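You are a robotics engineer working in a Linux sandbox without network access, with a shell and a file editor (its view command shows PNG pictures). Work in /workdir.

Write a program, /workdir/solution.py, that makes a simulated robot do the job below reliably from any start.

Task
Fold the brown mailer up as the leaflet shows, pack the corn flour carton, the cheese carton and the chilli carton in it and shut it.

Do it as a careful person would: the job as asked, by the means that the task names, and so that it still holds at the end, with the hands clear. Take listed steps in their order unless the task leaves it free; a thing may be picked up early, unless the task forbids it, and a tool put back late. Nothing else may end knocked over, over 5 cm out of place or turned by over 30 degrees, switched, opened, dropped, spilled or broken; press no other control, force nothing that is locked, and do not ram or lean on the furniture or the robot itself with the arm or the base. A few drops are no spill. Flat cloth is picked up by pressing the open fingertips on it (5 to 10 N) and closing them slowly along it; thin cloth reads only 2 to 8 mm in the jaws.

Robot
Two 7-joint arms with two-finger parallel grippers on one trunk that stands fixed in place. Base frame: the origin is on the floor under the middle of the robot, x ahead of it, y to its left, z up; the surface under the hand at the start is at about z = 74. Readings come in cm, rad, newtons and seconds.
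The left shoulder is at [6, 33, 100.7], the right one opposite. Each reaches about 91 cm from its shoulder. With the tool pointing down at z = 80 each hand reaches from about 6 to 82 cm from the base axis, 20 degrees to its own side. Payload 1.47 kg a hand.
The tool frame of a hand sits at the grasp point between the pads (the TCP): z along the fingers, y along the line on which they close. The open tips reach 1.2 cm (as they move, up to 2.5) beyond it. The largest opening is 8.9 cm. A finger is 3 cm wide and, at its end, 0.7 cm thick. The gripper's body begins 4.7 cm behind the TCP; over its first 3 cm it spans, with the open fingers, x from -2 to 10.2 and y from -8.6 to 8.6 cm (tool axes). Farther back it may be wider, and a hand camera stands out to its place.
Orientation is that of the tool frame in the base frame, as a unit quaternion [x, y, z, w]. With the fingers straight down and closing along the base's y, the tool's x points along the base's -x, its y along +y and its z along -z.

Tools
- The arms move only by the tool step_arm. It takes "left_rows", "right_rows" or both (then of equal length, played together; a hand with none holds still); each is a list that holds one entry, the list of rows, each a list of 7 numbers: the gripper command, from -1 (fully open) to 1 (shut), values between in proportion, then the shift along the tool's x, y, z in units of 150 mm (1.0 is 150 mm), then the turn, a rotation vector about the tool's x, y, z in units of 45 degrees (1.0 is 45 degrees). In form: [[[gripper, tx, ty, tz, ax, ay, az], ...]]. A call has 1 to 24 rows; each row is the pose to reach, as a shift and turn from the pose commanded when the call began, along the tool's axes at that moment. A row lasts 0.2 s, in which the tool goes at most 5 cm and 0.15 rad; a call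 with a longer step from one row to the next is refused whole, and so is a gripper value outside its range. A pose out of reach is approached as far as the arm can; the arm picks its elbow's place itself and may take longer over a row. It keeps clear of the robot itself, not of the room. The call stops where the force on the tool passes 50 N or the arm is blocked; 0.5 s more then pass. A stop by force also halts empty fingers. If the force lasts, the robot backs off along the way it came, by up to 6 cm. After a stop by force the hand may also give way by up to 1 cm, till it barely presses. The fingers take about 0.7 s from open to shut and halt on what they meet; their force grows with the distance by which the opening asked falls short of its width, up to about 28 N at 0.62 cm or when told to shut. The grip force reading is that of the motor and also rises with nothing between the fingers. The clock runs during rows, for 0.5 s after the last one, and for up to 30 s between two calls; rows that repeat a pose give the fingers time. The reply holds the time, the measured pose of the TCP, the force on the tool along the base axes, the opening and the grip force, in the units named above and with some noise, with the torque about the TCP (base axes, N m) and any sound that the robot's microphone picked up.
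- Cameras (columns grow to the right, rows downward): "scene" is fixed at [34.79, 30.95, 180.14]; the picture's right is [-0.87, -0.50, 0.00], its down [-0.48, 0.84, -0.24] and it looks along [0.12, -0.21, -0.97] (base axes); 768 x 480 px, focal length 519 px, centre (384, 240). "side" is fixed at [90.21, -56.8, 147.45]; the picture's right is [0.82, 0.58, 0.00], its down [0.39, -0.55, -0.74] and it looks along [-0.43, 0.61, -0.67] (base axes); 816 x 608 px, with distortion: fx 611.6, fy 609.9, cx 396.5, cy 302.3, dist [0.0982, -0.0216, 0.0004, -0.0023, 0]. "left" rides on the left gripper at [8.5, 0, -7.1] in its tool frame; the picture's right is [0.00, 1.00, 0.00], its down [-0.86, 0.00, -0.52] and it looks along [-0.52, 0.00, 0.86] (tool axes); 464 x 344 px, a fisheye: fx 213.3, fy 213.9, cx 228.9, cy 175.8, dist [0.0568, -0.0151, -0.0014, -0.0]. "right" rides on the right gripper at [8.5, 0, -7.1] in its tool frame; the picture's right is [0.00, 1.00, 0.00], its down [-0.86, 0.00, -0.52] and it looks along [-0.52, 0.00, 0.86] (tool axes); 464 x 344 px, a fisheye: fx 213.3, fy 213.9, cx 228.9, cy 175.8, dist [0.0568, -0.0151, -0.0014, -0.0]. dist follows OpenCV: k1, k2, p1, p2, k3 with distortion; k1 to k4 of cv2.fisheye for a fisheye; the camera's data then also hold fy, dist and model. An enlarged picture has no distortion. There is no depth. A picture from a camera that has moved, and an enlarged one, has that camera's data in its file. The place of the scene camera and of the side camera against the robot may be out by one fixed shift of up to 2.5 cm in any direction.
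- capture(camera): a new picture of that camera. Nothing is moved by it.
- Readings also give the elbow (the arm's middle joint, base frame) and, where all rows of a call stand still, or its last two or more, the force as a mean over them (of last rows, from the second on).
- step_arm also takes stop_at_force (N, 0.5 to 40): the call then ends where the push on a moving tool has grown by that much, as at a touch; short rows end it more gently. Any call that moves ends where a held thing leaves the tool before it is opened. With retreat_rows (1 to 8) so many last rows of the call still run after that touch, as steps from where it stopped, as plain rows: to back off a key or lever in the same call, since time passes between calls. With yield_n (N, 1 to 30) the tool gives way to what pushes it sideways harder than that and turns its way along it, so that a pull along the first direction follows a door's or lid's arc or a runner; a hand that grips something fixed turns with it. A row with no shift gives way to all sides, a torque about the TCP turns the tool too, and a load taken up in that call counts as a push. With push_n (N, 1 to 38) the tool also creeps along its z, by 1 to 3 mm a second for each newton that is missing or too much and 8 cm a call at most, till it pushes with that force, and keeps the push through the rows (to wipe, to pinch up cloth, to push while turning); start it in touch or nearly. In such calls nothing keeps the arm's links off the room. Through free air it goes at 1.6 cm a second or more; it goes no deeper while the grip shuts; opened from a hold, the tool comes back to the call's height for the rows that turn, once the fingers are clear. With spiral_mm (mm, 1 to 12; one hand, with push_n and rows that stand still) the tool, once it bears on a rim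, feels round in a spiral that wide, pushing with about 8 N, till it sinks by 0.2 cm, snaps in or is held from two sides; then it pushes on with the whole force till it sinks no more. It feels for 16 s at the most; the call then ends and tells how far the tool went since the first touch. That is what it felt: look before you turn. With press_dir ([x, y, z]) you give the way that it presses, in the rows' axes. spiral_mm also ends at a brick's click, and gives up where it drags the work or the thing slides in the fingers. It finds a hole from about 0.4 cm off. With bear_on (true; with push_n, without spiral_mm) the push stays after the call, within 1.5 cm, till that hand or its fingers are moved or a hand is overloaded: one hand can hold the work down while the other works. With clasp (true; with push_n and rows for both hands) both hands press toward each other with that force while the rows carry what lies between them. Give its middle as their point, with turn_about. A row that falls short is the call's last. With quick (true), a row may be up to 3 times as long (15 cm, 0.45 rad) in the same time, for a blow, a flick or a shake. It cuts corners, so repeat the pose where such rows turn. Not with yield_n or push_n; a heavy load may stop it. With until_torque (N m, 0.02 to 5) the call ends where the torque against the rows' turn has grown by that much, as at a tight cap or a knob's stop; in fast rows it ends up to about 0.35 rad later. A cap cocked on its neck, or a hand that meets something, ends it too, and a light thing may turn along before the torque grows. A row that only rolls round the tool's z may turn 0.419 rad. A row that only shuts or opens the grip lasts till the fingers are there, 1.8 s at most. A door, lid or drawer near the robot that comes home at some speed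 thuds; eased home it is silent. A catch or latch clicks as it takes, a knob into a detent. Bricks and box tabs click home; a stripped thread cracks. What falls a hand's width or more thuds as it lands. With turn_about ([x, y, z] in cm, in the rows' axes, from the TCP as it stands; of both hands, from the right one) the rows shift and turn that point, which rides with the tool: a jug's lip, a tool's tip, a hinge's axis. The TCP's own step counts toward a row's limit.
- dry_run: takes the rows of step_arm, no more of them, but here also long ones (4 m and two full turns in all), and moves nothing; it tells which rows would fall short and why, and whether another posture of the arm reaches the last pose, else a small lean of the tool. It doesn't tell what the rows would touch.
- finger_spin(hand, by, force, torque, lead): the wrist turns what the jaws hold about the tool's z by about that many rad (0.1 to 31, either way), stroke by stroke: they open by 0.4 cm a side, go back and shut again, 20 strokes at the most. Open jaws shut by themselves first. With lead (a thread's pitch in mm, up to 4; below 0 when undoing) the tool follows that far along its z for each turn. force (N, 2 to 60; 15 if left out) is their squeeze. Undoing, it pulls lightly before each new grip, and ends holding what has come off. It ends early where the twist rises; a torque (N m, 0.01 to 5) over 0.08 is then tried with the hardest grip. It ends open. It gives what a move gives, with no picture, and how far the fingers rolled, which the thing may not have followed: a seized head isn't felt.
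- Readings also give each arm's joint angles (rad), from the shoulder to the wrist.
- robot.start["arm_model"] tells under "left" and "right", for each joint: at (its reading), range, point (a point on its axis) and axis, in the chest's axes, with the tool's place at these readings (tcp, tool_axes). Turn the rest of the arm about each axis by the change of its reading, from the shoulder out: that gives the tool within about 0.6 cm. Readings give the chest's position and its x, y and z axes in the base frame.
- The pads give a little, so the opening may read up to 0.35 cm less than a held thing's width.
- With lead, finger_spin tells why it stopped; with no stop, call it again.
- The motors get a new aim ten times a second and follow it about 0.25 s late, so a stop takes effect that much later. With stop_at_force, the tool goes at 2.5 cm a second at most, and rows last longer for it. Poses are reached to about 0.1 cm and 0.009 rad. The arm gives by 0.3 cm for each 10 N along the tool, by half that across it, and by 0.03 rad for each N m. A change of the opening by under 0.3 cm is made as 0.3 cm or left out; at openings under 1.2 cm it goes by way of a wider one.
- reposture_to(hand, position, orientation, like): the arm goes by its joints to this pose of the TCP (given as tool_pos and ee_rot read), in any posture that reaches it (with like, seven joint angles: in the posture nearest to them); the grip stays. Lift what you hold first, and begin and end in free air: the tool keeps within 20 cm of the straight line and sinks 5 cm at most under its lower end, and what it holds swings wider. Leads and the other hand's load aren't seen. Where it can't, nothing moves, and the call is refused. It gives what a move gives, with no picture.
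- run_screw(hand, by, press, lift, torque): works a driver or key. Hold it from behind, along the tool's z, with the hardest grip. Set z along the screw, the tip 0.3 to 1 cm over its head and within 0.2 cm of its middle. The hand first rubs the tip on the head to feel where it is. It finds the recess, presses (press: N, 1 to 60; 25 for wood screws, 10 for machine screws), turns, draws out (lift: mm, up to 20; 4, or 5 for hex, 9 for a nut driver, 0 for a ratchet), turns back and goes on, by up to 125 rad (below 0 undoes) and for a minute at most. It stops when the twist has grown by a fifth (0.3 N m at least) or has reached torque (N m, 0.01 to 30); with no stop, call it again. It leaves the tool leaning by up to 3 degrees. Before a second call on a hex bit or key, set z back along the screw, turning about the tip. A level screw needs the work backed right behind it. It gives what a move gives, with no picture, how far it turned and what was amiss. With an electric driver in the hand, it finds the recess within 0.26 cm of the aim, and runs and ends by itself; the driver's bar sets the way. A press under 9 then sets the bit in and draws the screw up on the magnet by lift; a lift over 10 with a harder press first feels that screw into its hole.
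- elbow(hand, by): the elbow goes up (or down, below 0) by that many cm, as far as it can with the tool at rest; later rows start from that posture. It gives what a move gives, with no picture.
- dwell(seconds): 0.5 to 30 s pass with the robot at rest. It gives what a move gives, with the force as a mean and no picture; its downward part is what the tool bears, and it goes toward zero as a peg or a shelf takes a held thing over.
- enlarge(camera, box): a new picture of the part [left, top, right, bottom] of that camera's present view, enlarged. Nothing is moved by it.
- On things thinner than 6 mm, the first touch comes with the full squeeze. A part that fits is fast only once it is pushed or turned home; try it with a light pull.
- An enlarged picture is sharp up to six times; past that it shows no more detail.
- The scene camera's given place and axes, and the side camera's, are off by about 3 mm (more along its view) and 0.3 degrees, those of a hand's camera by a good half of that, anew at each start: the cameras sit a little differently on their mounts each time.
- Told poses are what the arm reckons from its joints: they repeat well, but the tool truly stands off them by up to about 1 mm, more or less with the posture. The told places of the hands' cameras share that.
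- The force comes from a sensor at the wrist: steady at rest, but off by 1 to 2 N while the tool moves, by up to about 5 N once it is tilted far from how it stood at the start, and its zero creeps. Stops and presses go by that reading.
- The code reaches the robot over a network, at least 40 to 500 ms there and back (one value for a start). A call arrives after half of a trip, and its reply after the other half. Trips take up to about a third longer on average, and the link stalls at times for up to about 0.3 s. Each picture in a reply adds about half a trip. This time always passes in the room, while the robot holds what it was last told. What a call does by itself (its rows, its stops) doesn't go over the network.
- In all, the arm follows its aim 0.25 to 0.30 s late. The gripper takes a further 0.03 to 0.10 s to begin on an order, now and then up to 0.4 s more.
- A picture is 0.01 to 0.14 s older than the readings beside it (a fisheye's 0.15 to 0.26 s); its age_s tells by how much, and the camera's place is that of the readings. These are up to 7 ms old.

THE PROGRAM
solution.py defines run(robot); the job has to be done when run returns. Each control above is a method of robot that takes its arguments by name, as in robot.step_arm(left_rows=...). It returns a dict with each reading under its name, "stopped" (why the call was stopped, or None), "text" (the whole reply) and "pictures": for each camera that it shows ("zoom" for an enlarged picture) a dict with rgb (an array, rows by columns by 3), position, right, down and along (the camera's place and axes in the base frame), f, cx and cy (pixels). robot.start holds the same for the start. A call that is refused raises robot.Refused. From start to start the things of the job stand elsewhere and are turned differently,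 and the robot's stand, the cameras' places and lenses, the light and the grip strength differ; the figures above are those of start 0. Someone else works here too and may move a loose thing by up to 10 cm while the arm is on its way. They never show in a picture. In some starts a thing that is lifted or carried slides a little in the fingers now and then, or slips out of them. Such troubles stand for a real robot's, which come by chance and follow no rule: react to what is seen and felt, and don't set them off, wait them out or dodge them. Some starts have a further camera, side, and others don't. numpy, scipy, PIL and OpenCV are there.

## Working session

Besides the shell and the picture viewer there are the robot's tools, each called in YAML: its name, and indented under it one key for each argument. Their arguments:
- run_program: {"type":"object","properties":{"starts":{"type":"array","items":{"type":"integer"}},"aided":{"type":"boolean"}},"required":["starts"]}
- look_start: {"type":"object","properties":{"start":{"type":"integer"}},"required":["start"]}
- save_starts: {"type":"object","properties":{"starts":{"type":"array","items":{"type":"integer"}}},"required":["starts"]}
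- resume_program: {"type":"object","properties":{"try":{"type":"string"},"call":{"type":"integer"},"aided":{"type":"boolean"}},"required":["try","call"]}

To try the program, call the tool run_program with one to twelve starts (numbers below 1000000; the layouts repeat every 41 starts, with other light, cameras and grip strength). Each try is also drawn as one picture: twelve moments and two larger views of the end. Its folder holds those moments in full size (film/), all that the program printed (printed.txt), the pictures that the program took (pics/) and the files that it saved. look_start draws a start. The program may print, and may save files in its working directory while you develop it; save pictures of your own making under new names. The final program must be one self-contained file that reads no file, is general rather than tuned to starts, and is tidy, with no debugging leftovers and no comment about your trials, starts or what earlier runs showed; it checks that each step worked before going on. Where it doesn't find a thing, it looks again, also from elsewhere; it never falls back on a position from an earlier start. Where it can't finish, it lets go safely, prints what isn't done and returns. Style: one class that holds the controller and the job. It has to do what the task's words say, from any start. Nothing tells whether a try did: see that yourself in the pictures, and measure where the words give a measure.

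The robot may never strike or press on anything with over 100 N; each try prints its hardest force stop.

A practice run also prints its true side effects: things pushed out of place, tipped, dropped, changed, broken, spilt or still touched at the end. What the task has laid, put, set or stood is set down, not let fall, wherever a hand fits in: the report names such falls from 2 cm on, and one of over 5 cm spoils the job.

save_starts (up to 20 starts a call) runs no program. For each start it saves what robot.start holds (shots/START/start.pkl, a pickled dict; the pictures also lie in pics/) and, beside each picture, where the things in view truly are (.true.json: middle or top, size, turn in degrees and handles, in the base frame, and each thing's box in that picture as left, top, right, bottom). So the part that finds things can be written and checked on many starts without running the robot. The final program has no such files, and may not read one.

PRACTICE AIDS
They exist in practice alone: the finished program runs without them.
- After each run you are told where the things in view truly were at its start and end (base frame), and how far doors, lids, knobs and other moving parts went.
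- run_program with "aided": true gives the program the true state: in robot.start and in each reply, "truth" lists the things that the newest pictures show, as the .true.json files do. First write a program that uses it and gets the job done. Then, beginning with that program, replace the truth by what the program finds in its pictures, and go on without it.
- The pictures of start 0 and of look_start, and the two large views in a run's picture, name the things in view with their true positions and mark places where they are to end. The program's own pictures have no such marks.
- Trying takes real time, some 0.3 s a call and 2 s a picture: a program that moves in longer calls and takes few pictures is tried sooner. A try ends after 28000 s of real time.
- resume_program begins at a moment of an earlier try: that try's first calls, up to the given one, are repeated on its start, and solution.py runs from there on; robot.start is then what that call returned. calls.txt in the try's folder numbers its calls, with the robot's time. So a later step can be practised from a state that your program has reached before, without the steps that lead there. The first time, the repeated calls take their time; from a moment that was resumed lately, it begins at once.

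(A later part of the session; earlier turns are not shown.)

```bash
cd /workdir && sed -n 360,700p src/d_job.py; cat src/z_run.py
```

```text
            self.locate(hand)
        self.move(hand, vec(10, -15, 12), pose(28, 1.7))
        self.move(hand, *map(pose, range(30, 133, 6)), speed=6, hold=1)
        self.move(hand, *map(pose, range(136, 177, 4)), speed=6, stop_at_force=11)
        self.move(hand, *map(pose, np.linspace(140, 75, 8)), pose(70, 1)[0] + 9 * Z, speed=10)
        self.stand_by(hand)
        self.expect({'front': 71}, 10)

    def fold_back(self, hand):
        """The same for the back wall: first by the wing, then by the wall itself."""
        def pose(angle, inward=0.0, gap=0.0):
            axes = rot(X, -15 * inward) @ rot(Y, 45 * (1 - inward)) @ self.ALONG
            normal = rot(X, angle) @ Z
            contact = vec(12.6 - 6.4 * inward, 6.4, 0.15) + rot(X, angle) @ vec(0, 13 - 7.5 * inward, -0.15 - gap)
            depth = ramp(angle, (70, 95), (2.5, 0))
            lead = max(normal @ axes @ vec(a, b, -depth) for a in (-1.6, 1.6) for b in (-0.65, 0.65))
            return contact - lead * normal, axes

        self.let_up(self.OTHER[hand])
        self.hold_flap(self.OTHER[hand])
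        self.locate(hand)
        first = self.angles['back'] - 10
        place, axes = pose(first, gap=1)
        self.move(hand, (vec(24, 6, 18), axes), place + vec(9, 0, 4), place)
        self.move(hand, *map(pose, np.linspace(first, 120, 16)), speed=12)
        inward = [pose(120 + 5 * k, k) for k in np.linspace(0, 1, 7)]
        self.move(hand, *inward, speed=10, hold=1)
        self.move(hand, *[pose(a, 1) for a in range(130, 171, 4)], speed=6, stop_at_force=11)
        self.move(hand, pose(135, 1), *inward[::-1], *map(pose, range(112, 63, -8)), speed=15)
        self.shift(hand, vec(9, 0, 6))
        self.stand_by(hand)
        self.expect({'back': 73}, 10)
        self.locate(hand)
        if min(self.angles['front'], self.angles['back']) < 55:
            raise RuntimeError('the front and back wall do not stay up')

    # ---------------------------------------------------------------- ears and side walls

    def fold_ear(self, hand, wall):
        """Folds the ear nearly flat on its wall, so that it springs back to a right angle."""
        end = 1 if wall == 'back' else -1
        up = rot(X, end * self.angles[wall]) @ Y * end
        inward = end * np.cross(X, up)
        crease = vec(10.5, 6.4 * end, 0.15) + 2.8 * up

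        def pose(angle, gap=0.0):
            axes = rot(Z, -end * ramp(angle, (70, 160), (0, 35))) @ rot(Y, 50) @ self.ACROSS
            cos, sin = math.cos(math.radians(angle)), math.sin(math.radians(angle))
            normal = cos * inward - sin * X
            lead = 0.15 + gap + abs(normal @ axes[:, :2]) @ (1.6, 0.65)
            return crease + 4.2 * (cos * X + sin * inward) - lead * normal, axes

        place, axes = pose(-10, 1.5)
        self.move(hand, (place + vec(8, 0, 9), axes, 0), place + vec(4, 0, 3), place)
        self.move(hand, *map(pose, np.linspace(-10, 175, 17)), speed=10, hold=1)
        self.move(hand, *map(pose, np.linspace(155, 70, 6)), pose(70)[0] + vec(8, 0, 7), speed=15)
        self.expect({f'{hand} {wall} ear': 85})
        if wall in self.loose:
            self.expect({wall: min(self.angles[wall], 57)}, 8)

    def fold_ears(self, hand):
        """Folds all four ears. The hand ends gripping the front wall."""
        for worker in (hand, self.OTHER[hand]):
            if worker != hand:
                self.pinch_front(hand, 15)
                self.let_up(worker)
                self.locate(worker)
            for wall in ('front', 'back'):
                for _ in range(3):
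                    self.fold_ear(worker, wall)
                    self.stand_by(worker)
                    self.locate(worker)
                    if not self.shows_instead({f'{worker} {wall} ear': 5}):
                        break
                else:
                    raise RuntimeError(f'the {worker} {wall} ear could not be folded')

    def right_back_wall(self, hand):
        """Pushes the back wall up again, which the work on its ears has let sag."""
        def pose(angle):
            return vec(11.2, 7.15, 0.15) + rot(X, angle) @ vec(0, 10, -0.15), rot(Y, 50) @ self.ALONG

        self.move(hand, (vec(23, 8, 13), pose(0)[1]), pose(35)[0] + vec(9, 0, 5), pose(35))
        self.move(hand, *map(pose, np.linspace(35, 96, 8)), speed=10, hold=2)
        self.move(hand, pose(80), pose(70), pose(65)[0] + vec(10, 0, 6), speed=10)
        self.expect({'back': 71}, 8)

    def pinch_front(self, hand, lean=0):
        """Grips the front wall from above and holds it at this lean, which keeps the box in place."""
        axes = rot(X, lean) @ rot(Y, 20) @ self.ALONG
        grip = vec(6, -6.4, 0.15) + rot(X, lean) @ Z * 2.85
        for _ in range(3):
            self.locate(hand)
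            sag = 90 - lean - self.angles['front']
            aside, opening = -0.07 * sag * Y, ramp(sag, (0, 15), (6, self.OPEN))
            self.move(hand, (grip + aside - 13 * axes[:, 2], axes, opening), grip + aside)
            self.move(hand, *[(grip + k * aside, None, k * opening) for k in np.linspace(0.85, 0, 7)], hold=4)
            if self.pinches_card(hand):
                self.expect({'front': 90 - lean})
                return
            self.let_go_front(hand)
            self.stand_by(hand)
        raise RuntimeError('the front wall could not be gripped')

    def let_go_front(self, hand):
        self.set_jaws(hand, 4, hold=2)
        self.shift(hand, vec(3, 0, 9))

    def roll_pose(self, outer, inner):
        """Jaws astride the side flap, with its outer wall and its inner wall at these angles."""
        def ray(angle):
            return rot(-Y, angle) @ X

        knee = vec(10.82, 0, 0.15) + 6.51 * ray(outer) + 0.68 * ray(outer + inner / 2)
        contact = knee + ramp(inner, (90, 150), (4.4, 5.8)) * ray(outer + inner) + 0.15 * ray(outer + inner - 90)
        tilt = rot(Y, ramp(inner, (0, 60, 90, 135, 180), (45, 45, 36, 14, 0)))
        across = tilt @ X
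        contact = contact + across * 0.65 * np.clip(-4 * ray(outer + inner + 90) @ across, 0, 1)
        opening = np.clip((10.97 - contact[0]) / across[0], 0, min(ramp(inner, (0, 60), (0, 7)), 8.5))
        return contact + across * opening / 2 - tilt @ Z * self.shortening(opening), tilt @ self.ACROSS, opening

    def raise_side(self, hand):
        """The other hand tips the box so that a finger gets under the side flap, which it then folds up."""
        holder = self.OTHER[hand]
        place, axes = self.at(holder), self.attitude(holder)
        heel, tip = 10.9 * X, rot(Y, 8)
        for _ in range(3):
            self.move(hand, (vec(28, -2, 14), rot(Y, 45) @ self.ACROSS, 0), vec(28, 0, 1.5))
            self.move(holder, (heel + tip @ (place - heel), tip @ axes), hold=1)
            self.move(hand, vec(22.3, 0, 1.5), speed=8)
            self.move(holder, (place, axes), hold=1)
            self.move(hand, *[self.roll_pose(a, 0) for a in range(20, 98, 7)], speed=10, hold=1)
            self.move(hand, *[self.roll_pose(a, 0) for a in range(84, 35, -12)], vec(27, 0, 14), speed=12)
            self.stand_by(hand)
            self.expect({f'{hand} outer': 50}, 10)
            self.locate(hand)
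            if not self.shows_instead({f'{hand} outer': 0}):
                self.expect({f'{hand} outer': self.angles[f'{hand} outer']})
                return
        raise RuntimeError(f'the {hand} side wall could not be raised')

    def raise_sides(self, hand):
        """Raises both side flaps while front and back still lean, so that the ears cannot catch on them."""
        other = self.OTHER[hand]
        self.right_back_wall(hand)
        self.raise_side(hand)
        self.let_go_front(other)
        self.stand_by(other)
        self.expect({'front': 72}, 8)
        self.pinch_front(hand, 15)
        self.locate(other)
        self.raise_side(other)

    def start_roll(self, hand):
        """Stands the outer wall up and bends the inner wall over between the jaws."""
        self.move(hand, (vec(27, -1, 14), rot(Y, 45) @ self.ACROSS, 0), self.roll_pose(30, 0))
        self.move(hand, *[self.roll_pose(a, 0) for a in range(41, 91, 7)], speed=10, hold=1)
        self.move(hand, *[self.roll_pose(90, a) for a in range(10, 61, 10)], speed=8, hold=1)

    def clamp_ears(self, hand):
        """Presses on this side's two ears and draws them together, which stands both their walls up."""
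        self.let_go_front(hand)
        self.move(hand, (vec(10.7, -2, 12), self.ALONG, self.OPEN), vec(10.7, 0, 9), vec(10.7, 0, 6.8))
        self.press(hand, 11, 6)
        self.press(hand, 11, 2, *[(None, None, opening) for opening in np.linspace(8.5, 5.6, 12)])

    def lock_side(self, hand):
        """Rolls the inner wall in and squeezes the double wall, with the gripper's body pressing its tabs home."""
        clicks = self.clicks
        self.move(hand, *[self.roll_pose(90, a) for a in range(70, 161, 10)], speed=8, hold=1)
        for force in (32, 35, 37, 37):
            self.move(hand, (vec(9.9, 0.3, 1.9), rot(X, 24) @ self.ACROSS, 2.2), speed=5, hold=1)
            self.move(hand, (vec(10.48, 0.3, 1.9), None, 0), hold=4)
            self.press(hand, force, 4)
            self.press(hand, force, 8, (None, None, 1))
            self.set_jaws(hand, 2.5, hold=2)
            if self.clicks > clicks:
                break
        self.shift(hand, vec(0, -2, 9), speed=12)
        self.stand_by(hand)
        self.expect({f'{hand} {panel}': 90 for panel in ('outer', 'top', 'inner', 'front ear', 'back ear')})
        self.expect({'front': 90, 'back': 89})
        self.locate(hand)
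        if self.shows_instead({f'{hand} outer': 52, f'{hand} top': 50, f'{hand} inner': 60}):
            raise RuntimeError(f'the {hand} side wall did not lock')

    def first_side(self, hand):
        holder = self.OTHER[hand]
        self.start_roll(hand)
        self.clamp_ears(holder)
        self.lock_side(hand)
        self.shift(holder, 9 * Z, speed=8)
        self.stand_by(holder)

    def second_side(self, hand):
        holder = self.OTHER[hand]
        self.pinch_front(holder)
        self.locate(hand)
        self.start_roll(hand)
        self.lock_side(hand)
        self.let_go_front(holder)
        self.stand_by(holder)

    # ---------------------------------------------------------------- the lid

    def lid_corner(self, lid):
        """The crease between lid and tuck; the lid's angle is 0 upright and 90 shut."""
        return vec(0, 6.4, 6.67) + rot(X, lid) @ Z * 12.43

    def crease_tuck(self, hand):
        """Pinches the tuck and turns it far over, while the lid leans back to spare the wrist."""
        slanted = rot(Y, 55) @ self.ALONG

        def pose(tuck, lid=0.0, gap=0.0):
            turn = rot(X, tuck + lid)
            return self.lid_corner(lid) + 5 * X + turn @ (3.2 * Z - gap * slanted[:, 2]), turn @ slanted

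        lid = self.angles['lid']
        self.move(hand, vec(24, -2, 28), (*pose(0, lid, 9), 6), pose(0, lid))
        self.move(hand, (*pose(0), 0), hold=4)
        if not self.pinches_card(hand):
            raise RuntimeError('the tuck could not be gripped')
        self.move(hand, *[pose(a, ramp(a, (50, 128), (0, -30))) for a in np.linspace(0, 128, 16)], speed=12, hold=1)
        self.move(hand, *[pose(a, ramp(a, (70, 128), (4, -30))) for a in np.linspace(128, 70, 7)], (None, None, 3), hold=2)
        self.move(hand, pose(70, 0, 7))
        self.expect({'tuck': 65}, 10)

    def crease_wing(self, hand):
        """Folds the wing nearly flat on the lid between the jaws, so that it springs back to a right angle."""
        axes = rot(Y, 72) @ self.ALONG

        def pose(angle, gap=0.0):
            cos, sin = math.cos(math.radians(angle)), math.sin(math.radians(angle))
            contact = vec(9.68, 6.4, 12.9) + 4.1 * vec(cos, -sin, 0) + (0.15 + gap) * vec(sin, cos, 0)
            contact += vec(0.5 * sin, 0.65 * np.clip(4 * cos, 0, 1), 0)
            opening = max(0, 6.55 + ramp(angle, (90, 150), (0.6, 0)) - contact[1])
            return contact + Y * opening / 2 + axes[:, 2] * self.shortening(opening), axes, opening

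        place = pose(-12, 0.8)[0]
        self.move(hand, (place + vec(10, 0, 6), axes, 0), place)
        self.move(hand, *map(pose, np.linspace(-12, 168, 17)), speed=8, hold=3)
        self.move(hand, *map(pose, np.linspace(155, 75, 6)), pose(75)[0] + vec(9, 0, 3), speed=10)
        self.stand_by(hand)
        self.expect({f'{hand} wing': 88}, 8)

    def crease_flaps(self):
        for hand in ('right', 'left'):
            holder = self.OTHER[hand]
            self.pinch_front(holder)
            self.locate(hand)
            if hand == 'right':
                self.crease_tuck(hand)
            self.crease_wing(hand)
            self.let_go_front(holder)
            self.stand_by(holder)

    def corner_pose(self, lid, tuck, radius, slack=0.0, opening=None):
        """Jaws astride the lid's corner: one fingertip on the lid, the other at this radius on the tuck."""
        tilt = max(0, lid - 43)
        rear, slope = math.radians(lid - tilt), math.radians(lid - tilt + tuck - 90)
        depth = radius * math.sin(slope) - 0.15 * math.cos(slope)
        back = max(depth, 0) * math.tan(rear) + 0.15 / math.cos(rear) + slack
        opening = opening or back + radius * math.cos(slope) + 0.15 * math.sin(slope)
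        place = self.lid_corner(lid) + rot(X, tilt) @ vec(0, back - opening / 2, -depth - self.shortening(opening))
        return place, rot(X, tilt) @ self.ALONG, opening

    def shut(self, hand):
        """Carries the lid down by its corner with the tuck bent in, then presses it home."""
        def carried(lid, opening=None):
            stages = (6, 30, 45, 73)
            return self.corner_pose(lid, ramp(lid, stages, (92, 122, 125, 125)), ramp(lid, stages, (4.7, 4, 3.4, 3.1)),
                                    opening=opening)

        def pushed(lid, tilt, radius):
            axes = rot(X, tilt) @ self.ALONG
            return vec(0, 6.4, 6.67) + rot(X, lid) @ vec(0, 0.15, radius) - axes @ self.far_pad(7.5, 0), axes

        self.locate(*self.HANDS)
        place, axes, opening = self.corner_pose(0, 62, 4.7, 1.8)
        self.move(hand, (vec(20, -3, 29), axes, opening), place + 6 * Z, place)
        self.move(hand, self.corner_pose(3, 78, 4.7, 0.8), self.corner_pose(6, 92, 4.7, 0.3), speed=5, hold=1)
        self.move(hand, *map(carried, np.linspace(10, 73, 15)), speed=6, hold=2)
        self.move(hand, carried(73, 6), carried(73, 7.5), speed=4, hold=1)
        self.move(hand, pushed(76, 20, 8.2), pushed(82, 8, 8.6), pushed(88, 3, 9), speed=5, hold=1)
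        self.press(hand, 10, 8)
        self.shift(hand, 12 * Z, speed=8)
        self.stand_by(hand)
        self.expect({'lid': 90}, 15)
        self.expect({'tuck': 90, 'left wing': 90, 'right wing': 90})
        self.locate(*self.HANDS)
        if self.angles['lid'] < 82:
            raise RuntimeError('the lid does not stay shut')

    # ---------------------------------------------------------------- the job

    def steps(self):
        return [
            ('finding the things', self.survey),
            ('putting the cartons aside', self.clear_table),
            ('turning the blank', lambda: self.slide_blank(self.blank_goal())),
            ('raising the lid', lambda: self.raise_lid('right')),
            ('creasing the front wall', lambda: self.start_front_crease('right')),
            ('folding the front wall', lambda: self.fold_front('right')),
            ('folding the back wall', lambda: self.fold_back('right')),
            ('folding the ears', lambda: self.fold_ears('right')),
            ('raising the side walls', lambda: self.raise_sides('left')),
            ('rolling the right side wall', lambda: self.first_side('right')),
            ('rolling the left side wall', lambda: self.second_side('left')),
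            ('packing the corn flour', lambda: self.pack('corn flour', -6.3)),
            ('packing the cheese', lambda: self.pack('cheese', 6.5)),
            ('packing the chilli', lambda: self.pack('chilli', 0.2)),
            ('folding the tuck and the wings', self.crease_flaps),
            ('shutting the lid', lambda: self.shut('right')),
        ]

    def let_go(self):
        for hand in self.HANDS:
            try:
                self.sync(hand)
                self.set_jaws(hand, min(self.OPEN, self.width(hand) + 2))
                self.play({hand: [self.tip(hand) - 8 * self.axes[hand][:, 2]]}, speed=8)
            except (RuntimeError, self.robot.Refused) as trouble:
                print(f'The {hand} hand could not draw back: {trouble}')

    def work(self):
        steps = self.steps()
        for done, (_, step) in enumerate(steps):
            try:
                step()
            except (RuntimeError, self.robot.Refused) as trouble:
                self.let_go()
                print(f'Gave up: {trouble}. Not done: ' + ', '.join(name for name, _ in steps[done:]) + '.')
                return
        print('The mailer is folded, packed and shut.')


def run(robot):
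    MailerPacker(robot).work()
```

```bash
cd /workdir && cat b.py sm.py; ls runs | tail; ls runs/051_start2 runs/051_start2/pics | head -60
```

```text
#!/usr/bin/env python3
"""b.py final | b.py [from=TRY:STEP] [last=N] [v=a,b] [film=a,b] [snap=1,2] [cams=side,scene] [extra=file]"""
import sys, pickle, base64, glob, ast
src = ''.join(open(f'/workdir/src/{n}.py').read() for n in ('a_head', 'b_motion', 'c_vision', 'd_job'))
if sys.argv[1:] == ['final']: src += open('/workdir/src/z_run.py').read()
else:
    o = dict(a.split('=') for a in sys.argv[1:]); call, first, state = 0, 0, ''
    if 'from' in o:
        t, k = o['from'].split(':'); d = glob.glob(f'/workdir/runs/{t}*')[0]; first = int(k)
        call, st = pickle.load(open(f'{d}/state{k}.pkl', 'rb')); state = base64.b64encode(pickle.dumps(st)).decode(); print('resume', d.split('/')[-1], call)
    L = lambda k, d='': [x for x in o.get(k, d).split(',') if x]
    src += f"CALL={call}; FIRST={first}; LAST={o.get('last')}; STATE={state!r}; VERBOSE={L('v')}; FILM={L('film')}; SNAP={[int(x) for x in L('snap')]}; CAMS={L('cams','side')}\n" + open('/workdir/dev.py').read()
    if 'extra' in o: src += open(o['extra']).read()
ast.parse(src); open('/workdir/solution.py', 'w').write(src)
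#!/usr/bin/env python3
"""sm.py RUN... : condensed log"""
import sys, glob, re
for a in sys.argv[1:]:
  for d in sorted(glob.glob(f'/workdir/runs/{a}*')):
    print('==', d.split('/')[-1]); out = []; seen = {}
    for l in open(d + '/log.txt'):
        l = l.rstrip()
        m = re.match(r'(\d+) .* #(\d+) t=(\d+)', l)
        if m: out.append(f'\n{m[1]}@{m[2]}' if False else f'<{m[1]}@{m[2]}>'); continue
        m = re.match(r'\s+loc#(\d+) err ([-\d.]+),([-\d.]+),([-\d]+) sh([\d.]+)(.*)\|(.*)', l)
        if m:
            if max(abs(float(m[2])), abs(float(m[3]))) > .5 or abs(int(m[4])) > 1.5 or float(m[5]) < .78: out.append('\n' + l.strip()[:150] + '\n')
            else:
                ch = []
                for k, v in re.findall(r'(\w+)=(-?\d+)', m[7]):
                    if abs(seen.get(k, 0) - int(v)) > 5: ch.append(f'{k}{v}'); seen[k] = int(v)
                out += ch
            continue
        if 'instead' in l and l.endswith('False') and float(re.search(r'm=([\d.]+)', l)[1]) < .2: continue
        if "click, click']" in l: out.append('click' + re.search(r'#\d+', l)[0]); continue
        if l.endswith("['HELD-LEFT']"): out.append('HL'); continue
        m = re.match(r'\s+carton (\w+).* True \[\s*(\S+)\s+(\S+)\s+(\S+)\s*\] \(\[(\S+), (\S+), (\S+)\]', l)
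        if m and float(m[7]) > 75.1 and abs(float(m[3]) - float(m[6])) < .7: out.append(f'{m[1]}({m[5]},{m[6]})'); continue
        out.append('\n' + re.sub(r'\s+', ' ', l)[:210] + '\n')
    print(re.sub(r'\n\s*\n', '\n', ' '.join(out)).replace('\n ', '\n').strip())
043_start6
044_start6
045_start6
046_start6
047_start6
048_start6
049_start6
050_start6
051_start14
051_start2
runs/051_start2:
calls.txt
film
film.png
full.txt
loc0016.pkl
loc0022.pkl
loc0029.pkl
loc0036.pkl
loc0043.pkl
loc0049.pkl
loc0053.pkl
loc0076.pkl
loc0084.pkl
loc0090.pkl
loc0094.pkl
loc0100.pkl
loc0103.pkl
loc0113.pkl
loc0121.pkl
loc0126.pkl
loc0131.pkl
loc0132.pkl
loc0137.pkl
loc0142.pkl
loc0147.pkl
loc0158.pkl
loc0162.pkl
loc0165.pkl
loc0173.pkl
loc0191.pkl
loc0194.pkl
loc0197.pkl
loc0210.pkl
loc0221.pkl
log.txt
pics
printed.txt
solution.py
state0.pkl
state1.pkl
state10.pkl
state11.pkl
state2.pkl
state3.pkl
state4.pkl
state5.pkl
state6.pkl
state7.pkl
state8.pkl
state9.pkl

runs/051_start2/pics:
000_left.json
000_left.png
000_right.json
000_right.png
000_scene.json
000_scene.png
000_side.json
```

```bash
cd /workdir && tail -40 runs/051_start2/full.txt; echo ------; tail -30 runs/051_start2/log.txt
```

```text
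   #193 first_side:930 l:[26. -3. 22.] F[ 0.2 -0.2 -0.6] w0.0 
   #195 pinch_front:833 r:[ 6.  -6.4  3. ] F[ 0.1 -0.5  0. ] w5.95 
   #196 pinch_front:834 r:[ 6.  -6.4  3. ] F[-0.  -0.5 -0.1] w0.29 
   #198 start_roll:893 l:[21.3  0.   5.3] F[-0.2 -0.4 -0.4] w0.0 
   #199 start_roll:894 l:[11.4 -0.  11.2] F[ 0.3 -0.2 -0.4] w0.0 
   #200 start_roll:895 l:[ 8.6 -0.   7.2] F[0.  0.  1.4] w5.95 
   #202 lock_side:907 l:[ 9.5 -0.   1.2] F[ 1.9  0.7 -1.2] w3.05 ['HELD-LEFT']
   #203 lock_side:909 l:[9.9 0.3 1.9] F[-0.8 -2.9  0.6] w2.59 
   #204 lock_side:910 l:[10.5  0.3  1.9] F[ 1.4 -3.1  2.6] w0.96 
   #205 lock_side:911 l:[10.5  0.3  1.8] F[  8.  -10.   30.7] w0.96 r:[ 5.6 -6.6  3. ] F[1.5 3.3 0. ] w0.31 ['heard: click, click']
   #206 lock_side:912 l:[10.3  0.1  1.2] F[  7.1 -11.1  33.7] w1.13 
   #207 lock_side:913 l:[10.3  0.1  1.2] F[-0.  -0.7 -0.5] w2.45 
   #208 lock_side:916 l:[10.6 -2.   9.1] F[ 0.1 -0.2 -0.9] w2.45 
   #209 lock_side:917 l:[26. -3. 22.] F[ 0.5  0.3 -0.7] w0.0 
   #211 let_go_front:843 r:[ 5.5 -6.5  3. ] F[ 0.  -0.6  0.1] w4.01 
   #212 let_go_front:844 r:[ 8.5 -6.5 12.1] F[ 0.3 -0.8  0.5] w4.01 
   #213 second_side:939 r:[26. -3. 22.] F[ 0.1 -0.5 -0.2] w0.0 
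   #214 pick:464 l:[37.8  1.3 14.6] F[ 0.4  0.2 -0.5] w7.99 
   #216 pick:473 l:[37.7  1.6  3.1] F[ 0.2  0.2 -0.6] w7.99 
   #217 pick:474 l:[37.7  1.6  0.6] F[ 0.1 -0.1 -0.7] w7.99 
   #218 pick:475 l:[37.7  1.6  0.6] F[ 0.   0.  -0.6] w5.59 
   #219 pick:476 l:[37.7  1.6  0.6] F[ 0.2  0.1 -0.5] w4.97 
   #220 pack:538 l:[37.7  1.5  3.8] F[ 0.2 -0.2 -1.6] w4.97 
   #222 steady_box:557 r:[10.1 -1.5  8. ] F[ 0.8 -0.6  0. ] w0.0 
   #223 steady_box:558 r:[10.  -1.6  7. ] F[ 0.8 -2.9  6.9] w0.0 
   #224 lay_in:568 l:[21.  -0.6  3.8] F[ 0.6  0.2 -1.4] w4.97 r:[10.  -1.6  7. ] F[ 0.7 -2.5  6.9] w0.0 
   #225 lay_in:570 l:[ 2.3 -0.6  8.4] F[ 0.3  0.3 -1.5] w4.97 r:[10.  -1.6  7. ] F[ 0.8 -2.5  7. ] w0.0 
   #226 lay_in:572 l:[ 2.3 -0.6  2. ] F[ 0.2 -0.1 -1.4] w4.97 r:[10.  -1.6  7. ] F[ 1.  -2.4  6.7] w0.0 
   #227 lay_in:573 l:[ 2.3 -0.6  0.9] F[ 1.  -1.4  3.3] w4.97 r:[10.  -1.6  7. ] F[ 1.  -2.3  6.8] w0.0 
   #228 lay_in:578 l:[ 2.3 -0.6  0.9] F[ 0.2  0.  -0.8] w5.81 r:[10.  -1.6  7. ] F[ 1.1 -2.4  6.7] w0.0 
   #229 find_in_box:582 l:[ 2.3 -1.2 13. ] F[ 0.2  0.1 -0.7] w0.0 r:[10.  -1.6  7. ] F[ 1.  -2.3  6.7] w0.0 
   #231 slide_aside:592 l:[-2.  -0.2  1.4] F[ 0.  -0.2 -0.5] w0.0 r:[10.  -1.6  7. ] F[ 1.  -2.6  6.7] w0.0 
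   #232 slide_aside:593 l:[ 3.2 -0.2  1.4] F[-0.1  0.4 -0.9] w0.0 r:[10.  -1.6  7. ] F[ 0.9 -2.8  6.9] w0.0 
   #233 slide_aside:594 l:[ 2.7 -0.7  4.3] F[ 0.1  0.  -0.7] w0.0 r:[10.  -1.6  7. ] F[ 0.7 -1.9  6.6] w0.0 
   #234 find_in_box:582 l:[ 2.7 -1.2 13. ] F[ 0.3  0.  -0.8] w0.0 r:[10.  -1.6  7. ] F[ 0.8 -2.1  6.6] w0.0 
   #236 slide_aside:592 l:[11.2 -0.   6. ] F[-0.1 -0.1  0.9] w0.0 ['in row 5 (left hand): the force on the tool passed its limit at 128 N (the readings are from after the', 'SHORT left 4.6cm 0deg j[ 2.3 -0.5 -1.8  2.3 -0.7  0.9 -2.1]']
   #238 let_go:1057 l:[11.2 -0.   6. ] F[ 1.2 -0.2  2.4] w1.97 
   #239 let_go:1058 l:[11.1 -0.  14. ] F[ 0.8  0.4 -0.6] w1.99 
   #240 let_go:1057 r:[ 9.9 -1.5  7. ] F[-0.6 -1.3  2.8] w2.04 
   #241 let_go:1058 r:[15.6 -1.5 12.7] F[ 0.1 -0.4  0.1] w1.99 
------
  loc#142 err 0.0,-0.3,0 sh0.90 L~1 B~53 | M46.2,1.9,-86 BW=54 FW=75 LFE=89 RBE=81 RFE=85
     instead LFE n=0 m=0.00 False
  loc#147 err -0.0,-0.2,0 sh0.94 L~-0 B~50 | M46.2,1.8,-86 BW=50 FW=75 LBE=85 LFE=89 RBE=81 RFE=85
     instead LBE n=710 m=0.00 False
8 raising the side walls #147 t=301 real=479
  loc#158 err 0.1,-0.2,0 sh0.92 L~-0 B~67 LO~44 | M46.2,1.8,-86 BW=66 FW=75 LFE=89 RBE=80 RFE=85
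     instead LO n=2500 m=0.00 False
  loc#162 err 0.1,-0.3,0 sh0.96 L~-0 B~67 F~71 | M46.2,1.8,-86 LBE=85 LFE=89 LOW=43 RBE=80 RFE=85
  loc#165 err -0.0,-0.0,-0 sh0.96 L~-0 B~65 | M46.2,1.9,-85 BW=65 FW=75 LBE=84 LFE=89 LOW=42 RBE=80 RFE=85
  loc#173 err -0.1,0.0,-0 sh0.96 L~-0 B~65 RO~44 | M46.2,1.9,-85 BW=64 FW=75 LBE=84 LFE=89 LOW=42 RFE=85 ROW=42
     instead RO n=2550 m=0.01 False
9 rolling the right side wall #173 t=359 real=601
   #183 lock_side:907 l:[10.5  0.3  5. ] F[ 0.5 -0.2  3.9] w5.69 r:[ 9.5 -0.   1.2] F[-1.3 -1.  -0.2] w3.0 ['HELD-LEFT']
   #187 lock_side:912 l:[10.5  0.3  5. ] F[ 0.4 -0.4  3.9] w5.69 r:[10.3  0.2  1.2] F[ 4.7 -8.4 32.2] w1.08 ['heard: click, click']
  loc#191 err 0.2,0.2,-0 sh0.92 L~-8 | M46.4,2.1,-85 BW=86 FW=90 LBE=87 LFE=91 LOW=42 L=-3 RWT=91
     instead RO n=578 m=0.00 False
10 rolling the left side wall #193 t=454 real=744
  loc#194 err 0.1,0.2,-0 sh1.00 L~-5 | M46.5,2.2,-85 LBE=85 LFE=89 LOW=42 RFE=90 RIW=89 ROW=90 RWT=91
  loc#197 err 0.1,-0.1,1 sh0.95 L~-4 | M46.6,2.1,-86 BW=88 FW=90 LFE=89 RBE=90 RFE=90 RIW=89 ROW=90 RWT=91
   #202 lock_side:907 l:[ 9.5 -0.   1.2] F[ 1.9  0.7 -1.2] w3.05 ['HELD-LEFT']
   #205 lock_side:911 l:[10.5  0.3  1.8] F[  8.  -10.   30.7] w0.96 r:[ 5.6 -6.6  3. ] F[1.5 3.3 0. ] w0.31 ['heard: click, click']
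  loc#210 err 0.1,-0.2,1 sh0.98 L~-1 | M46.6,2.1,-86 BW=89 FW=90 LFE=90 LIW=86 RBE=90 RFE=90 RIW=89 ROW=90 RWT=91
     instead LO n=604 m=0.00 False
11 packing the corn flour #213 t=493 real=821
  loc#221 err 0.1,0.3,0 sh1.00 L~-2 | M46.6,2.1,-86 LBE=90 LIW=86 LOW=90 LWT=94 RBE=90 RFE=90 RIW=89 ROW=90 RWT=91
  carton corn flour True [48.3  4.6  6.2] ([46.9, 4.7, 75.3], 4.0)
  carton corn flour True [48.2  9.6  3.9] ([46.6, 9.4, 75.3], 3.0)
   #236 slide_aside:592 l:[11.2 -0.   6. ] F[-0.1 -0.1  0.9] w0.0 ['in row 5 (left hand): the force on the tool passed its limit at 128 N (the readings are from after the', 'SHORT left 4.6cm 0deg j[ 2.3 -0.5 -1.8  2.3 -0.7  0.9 -2.1]']
FAILED RuntimeError('stopped in row 5 (left hand): the force on the tool passed its limit at 128 N (the readings are from after the stop); the commanded pose is now the measured one') 
  [fail #237] M46.9,1.7,-86 LBE=90 LFE=90 LIW=86 LOW=90 LWT=94 RBE=90 RFE=90 RIW=87 ROW=90 RWT=92
```

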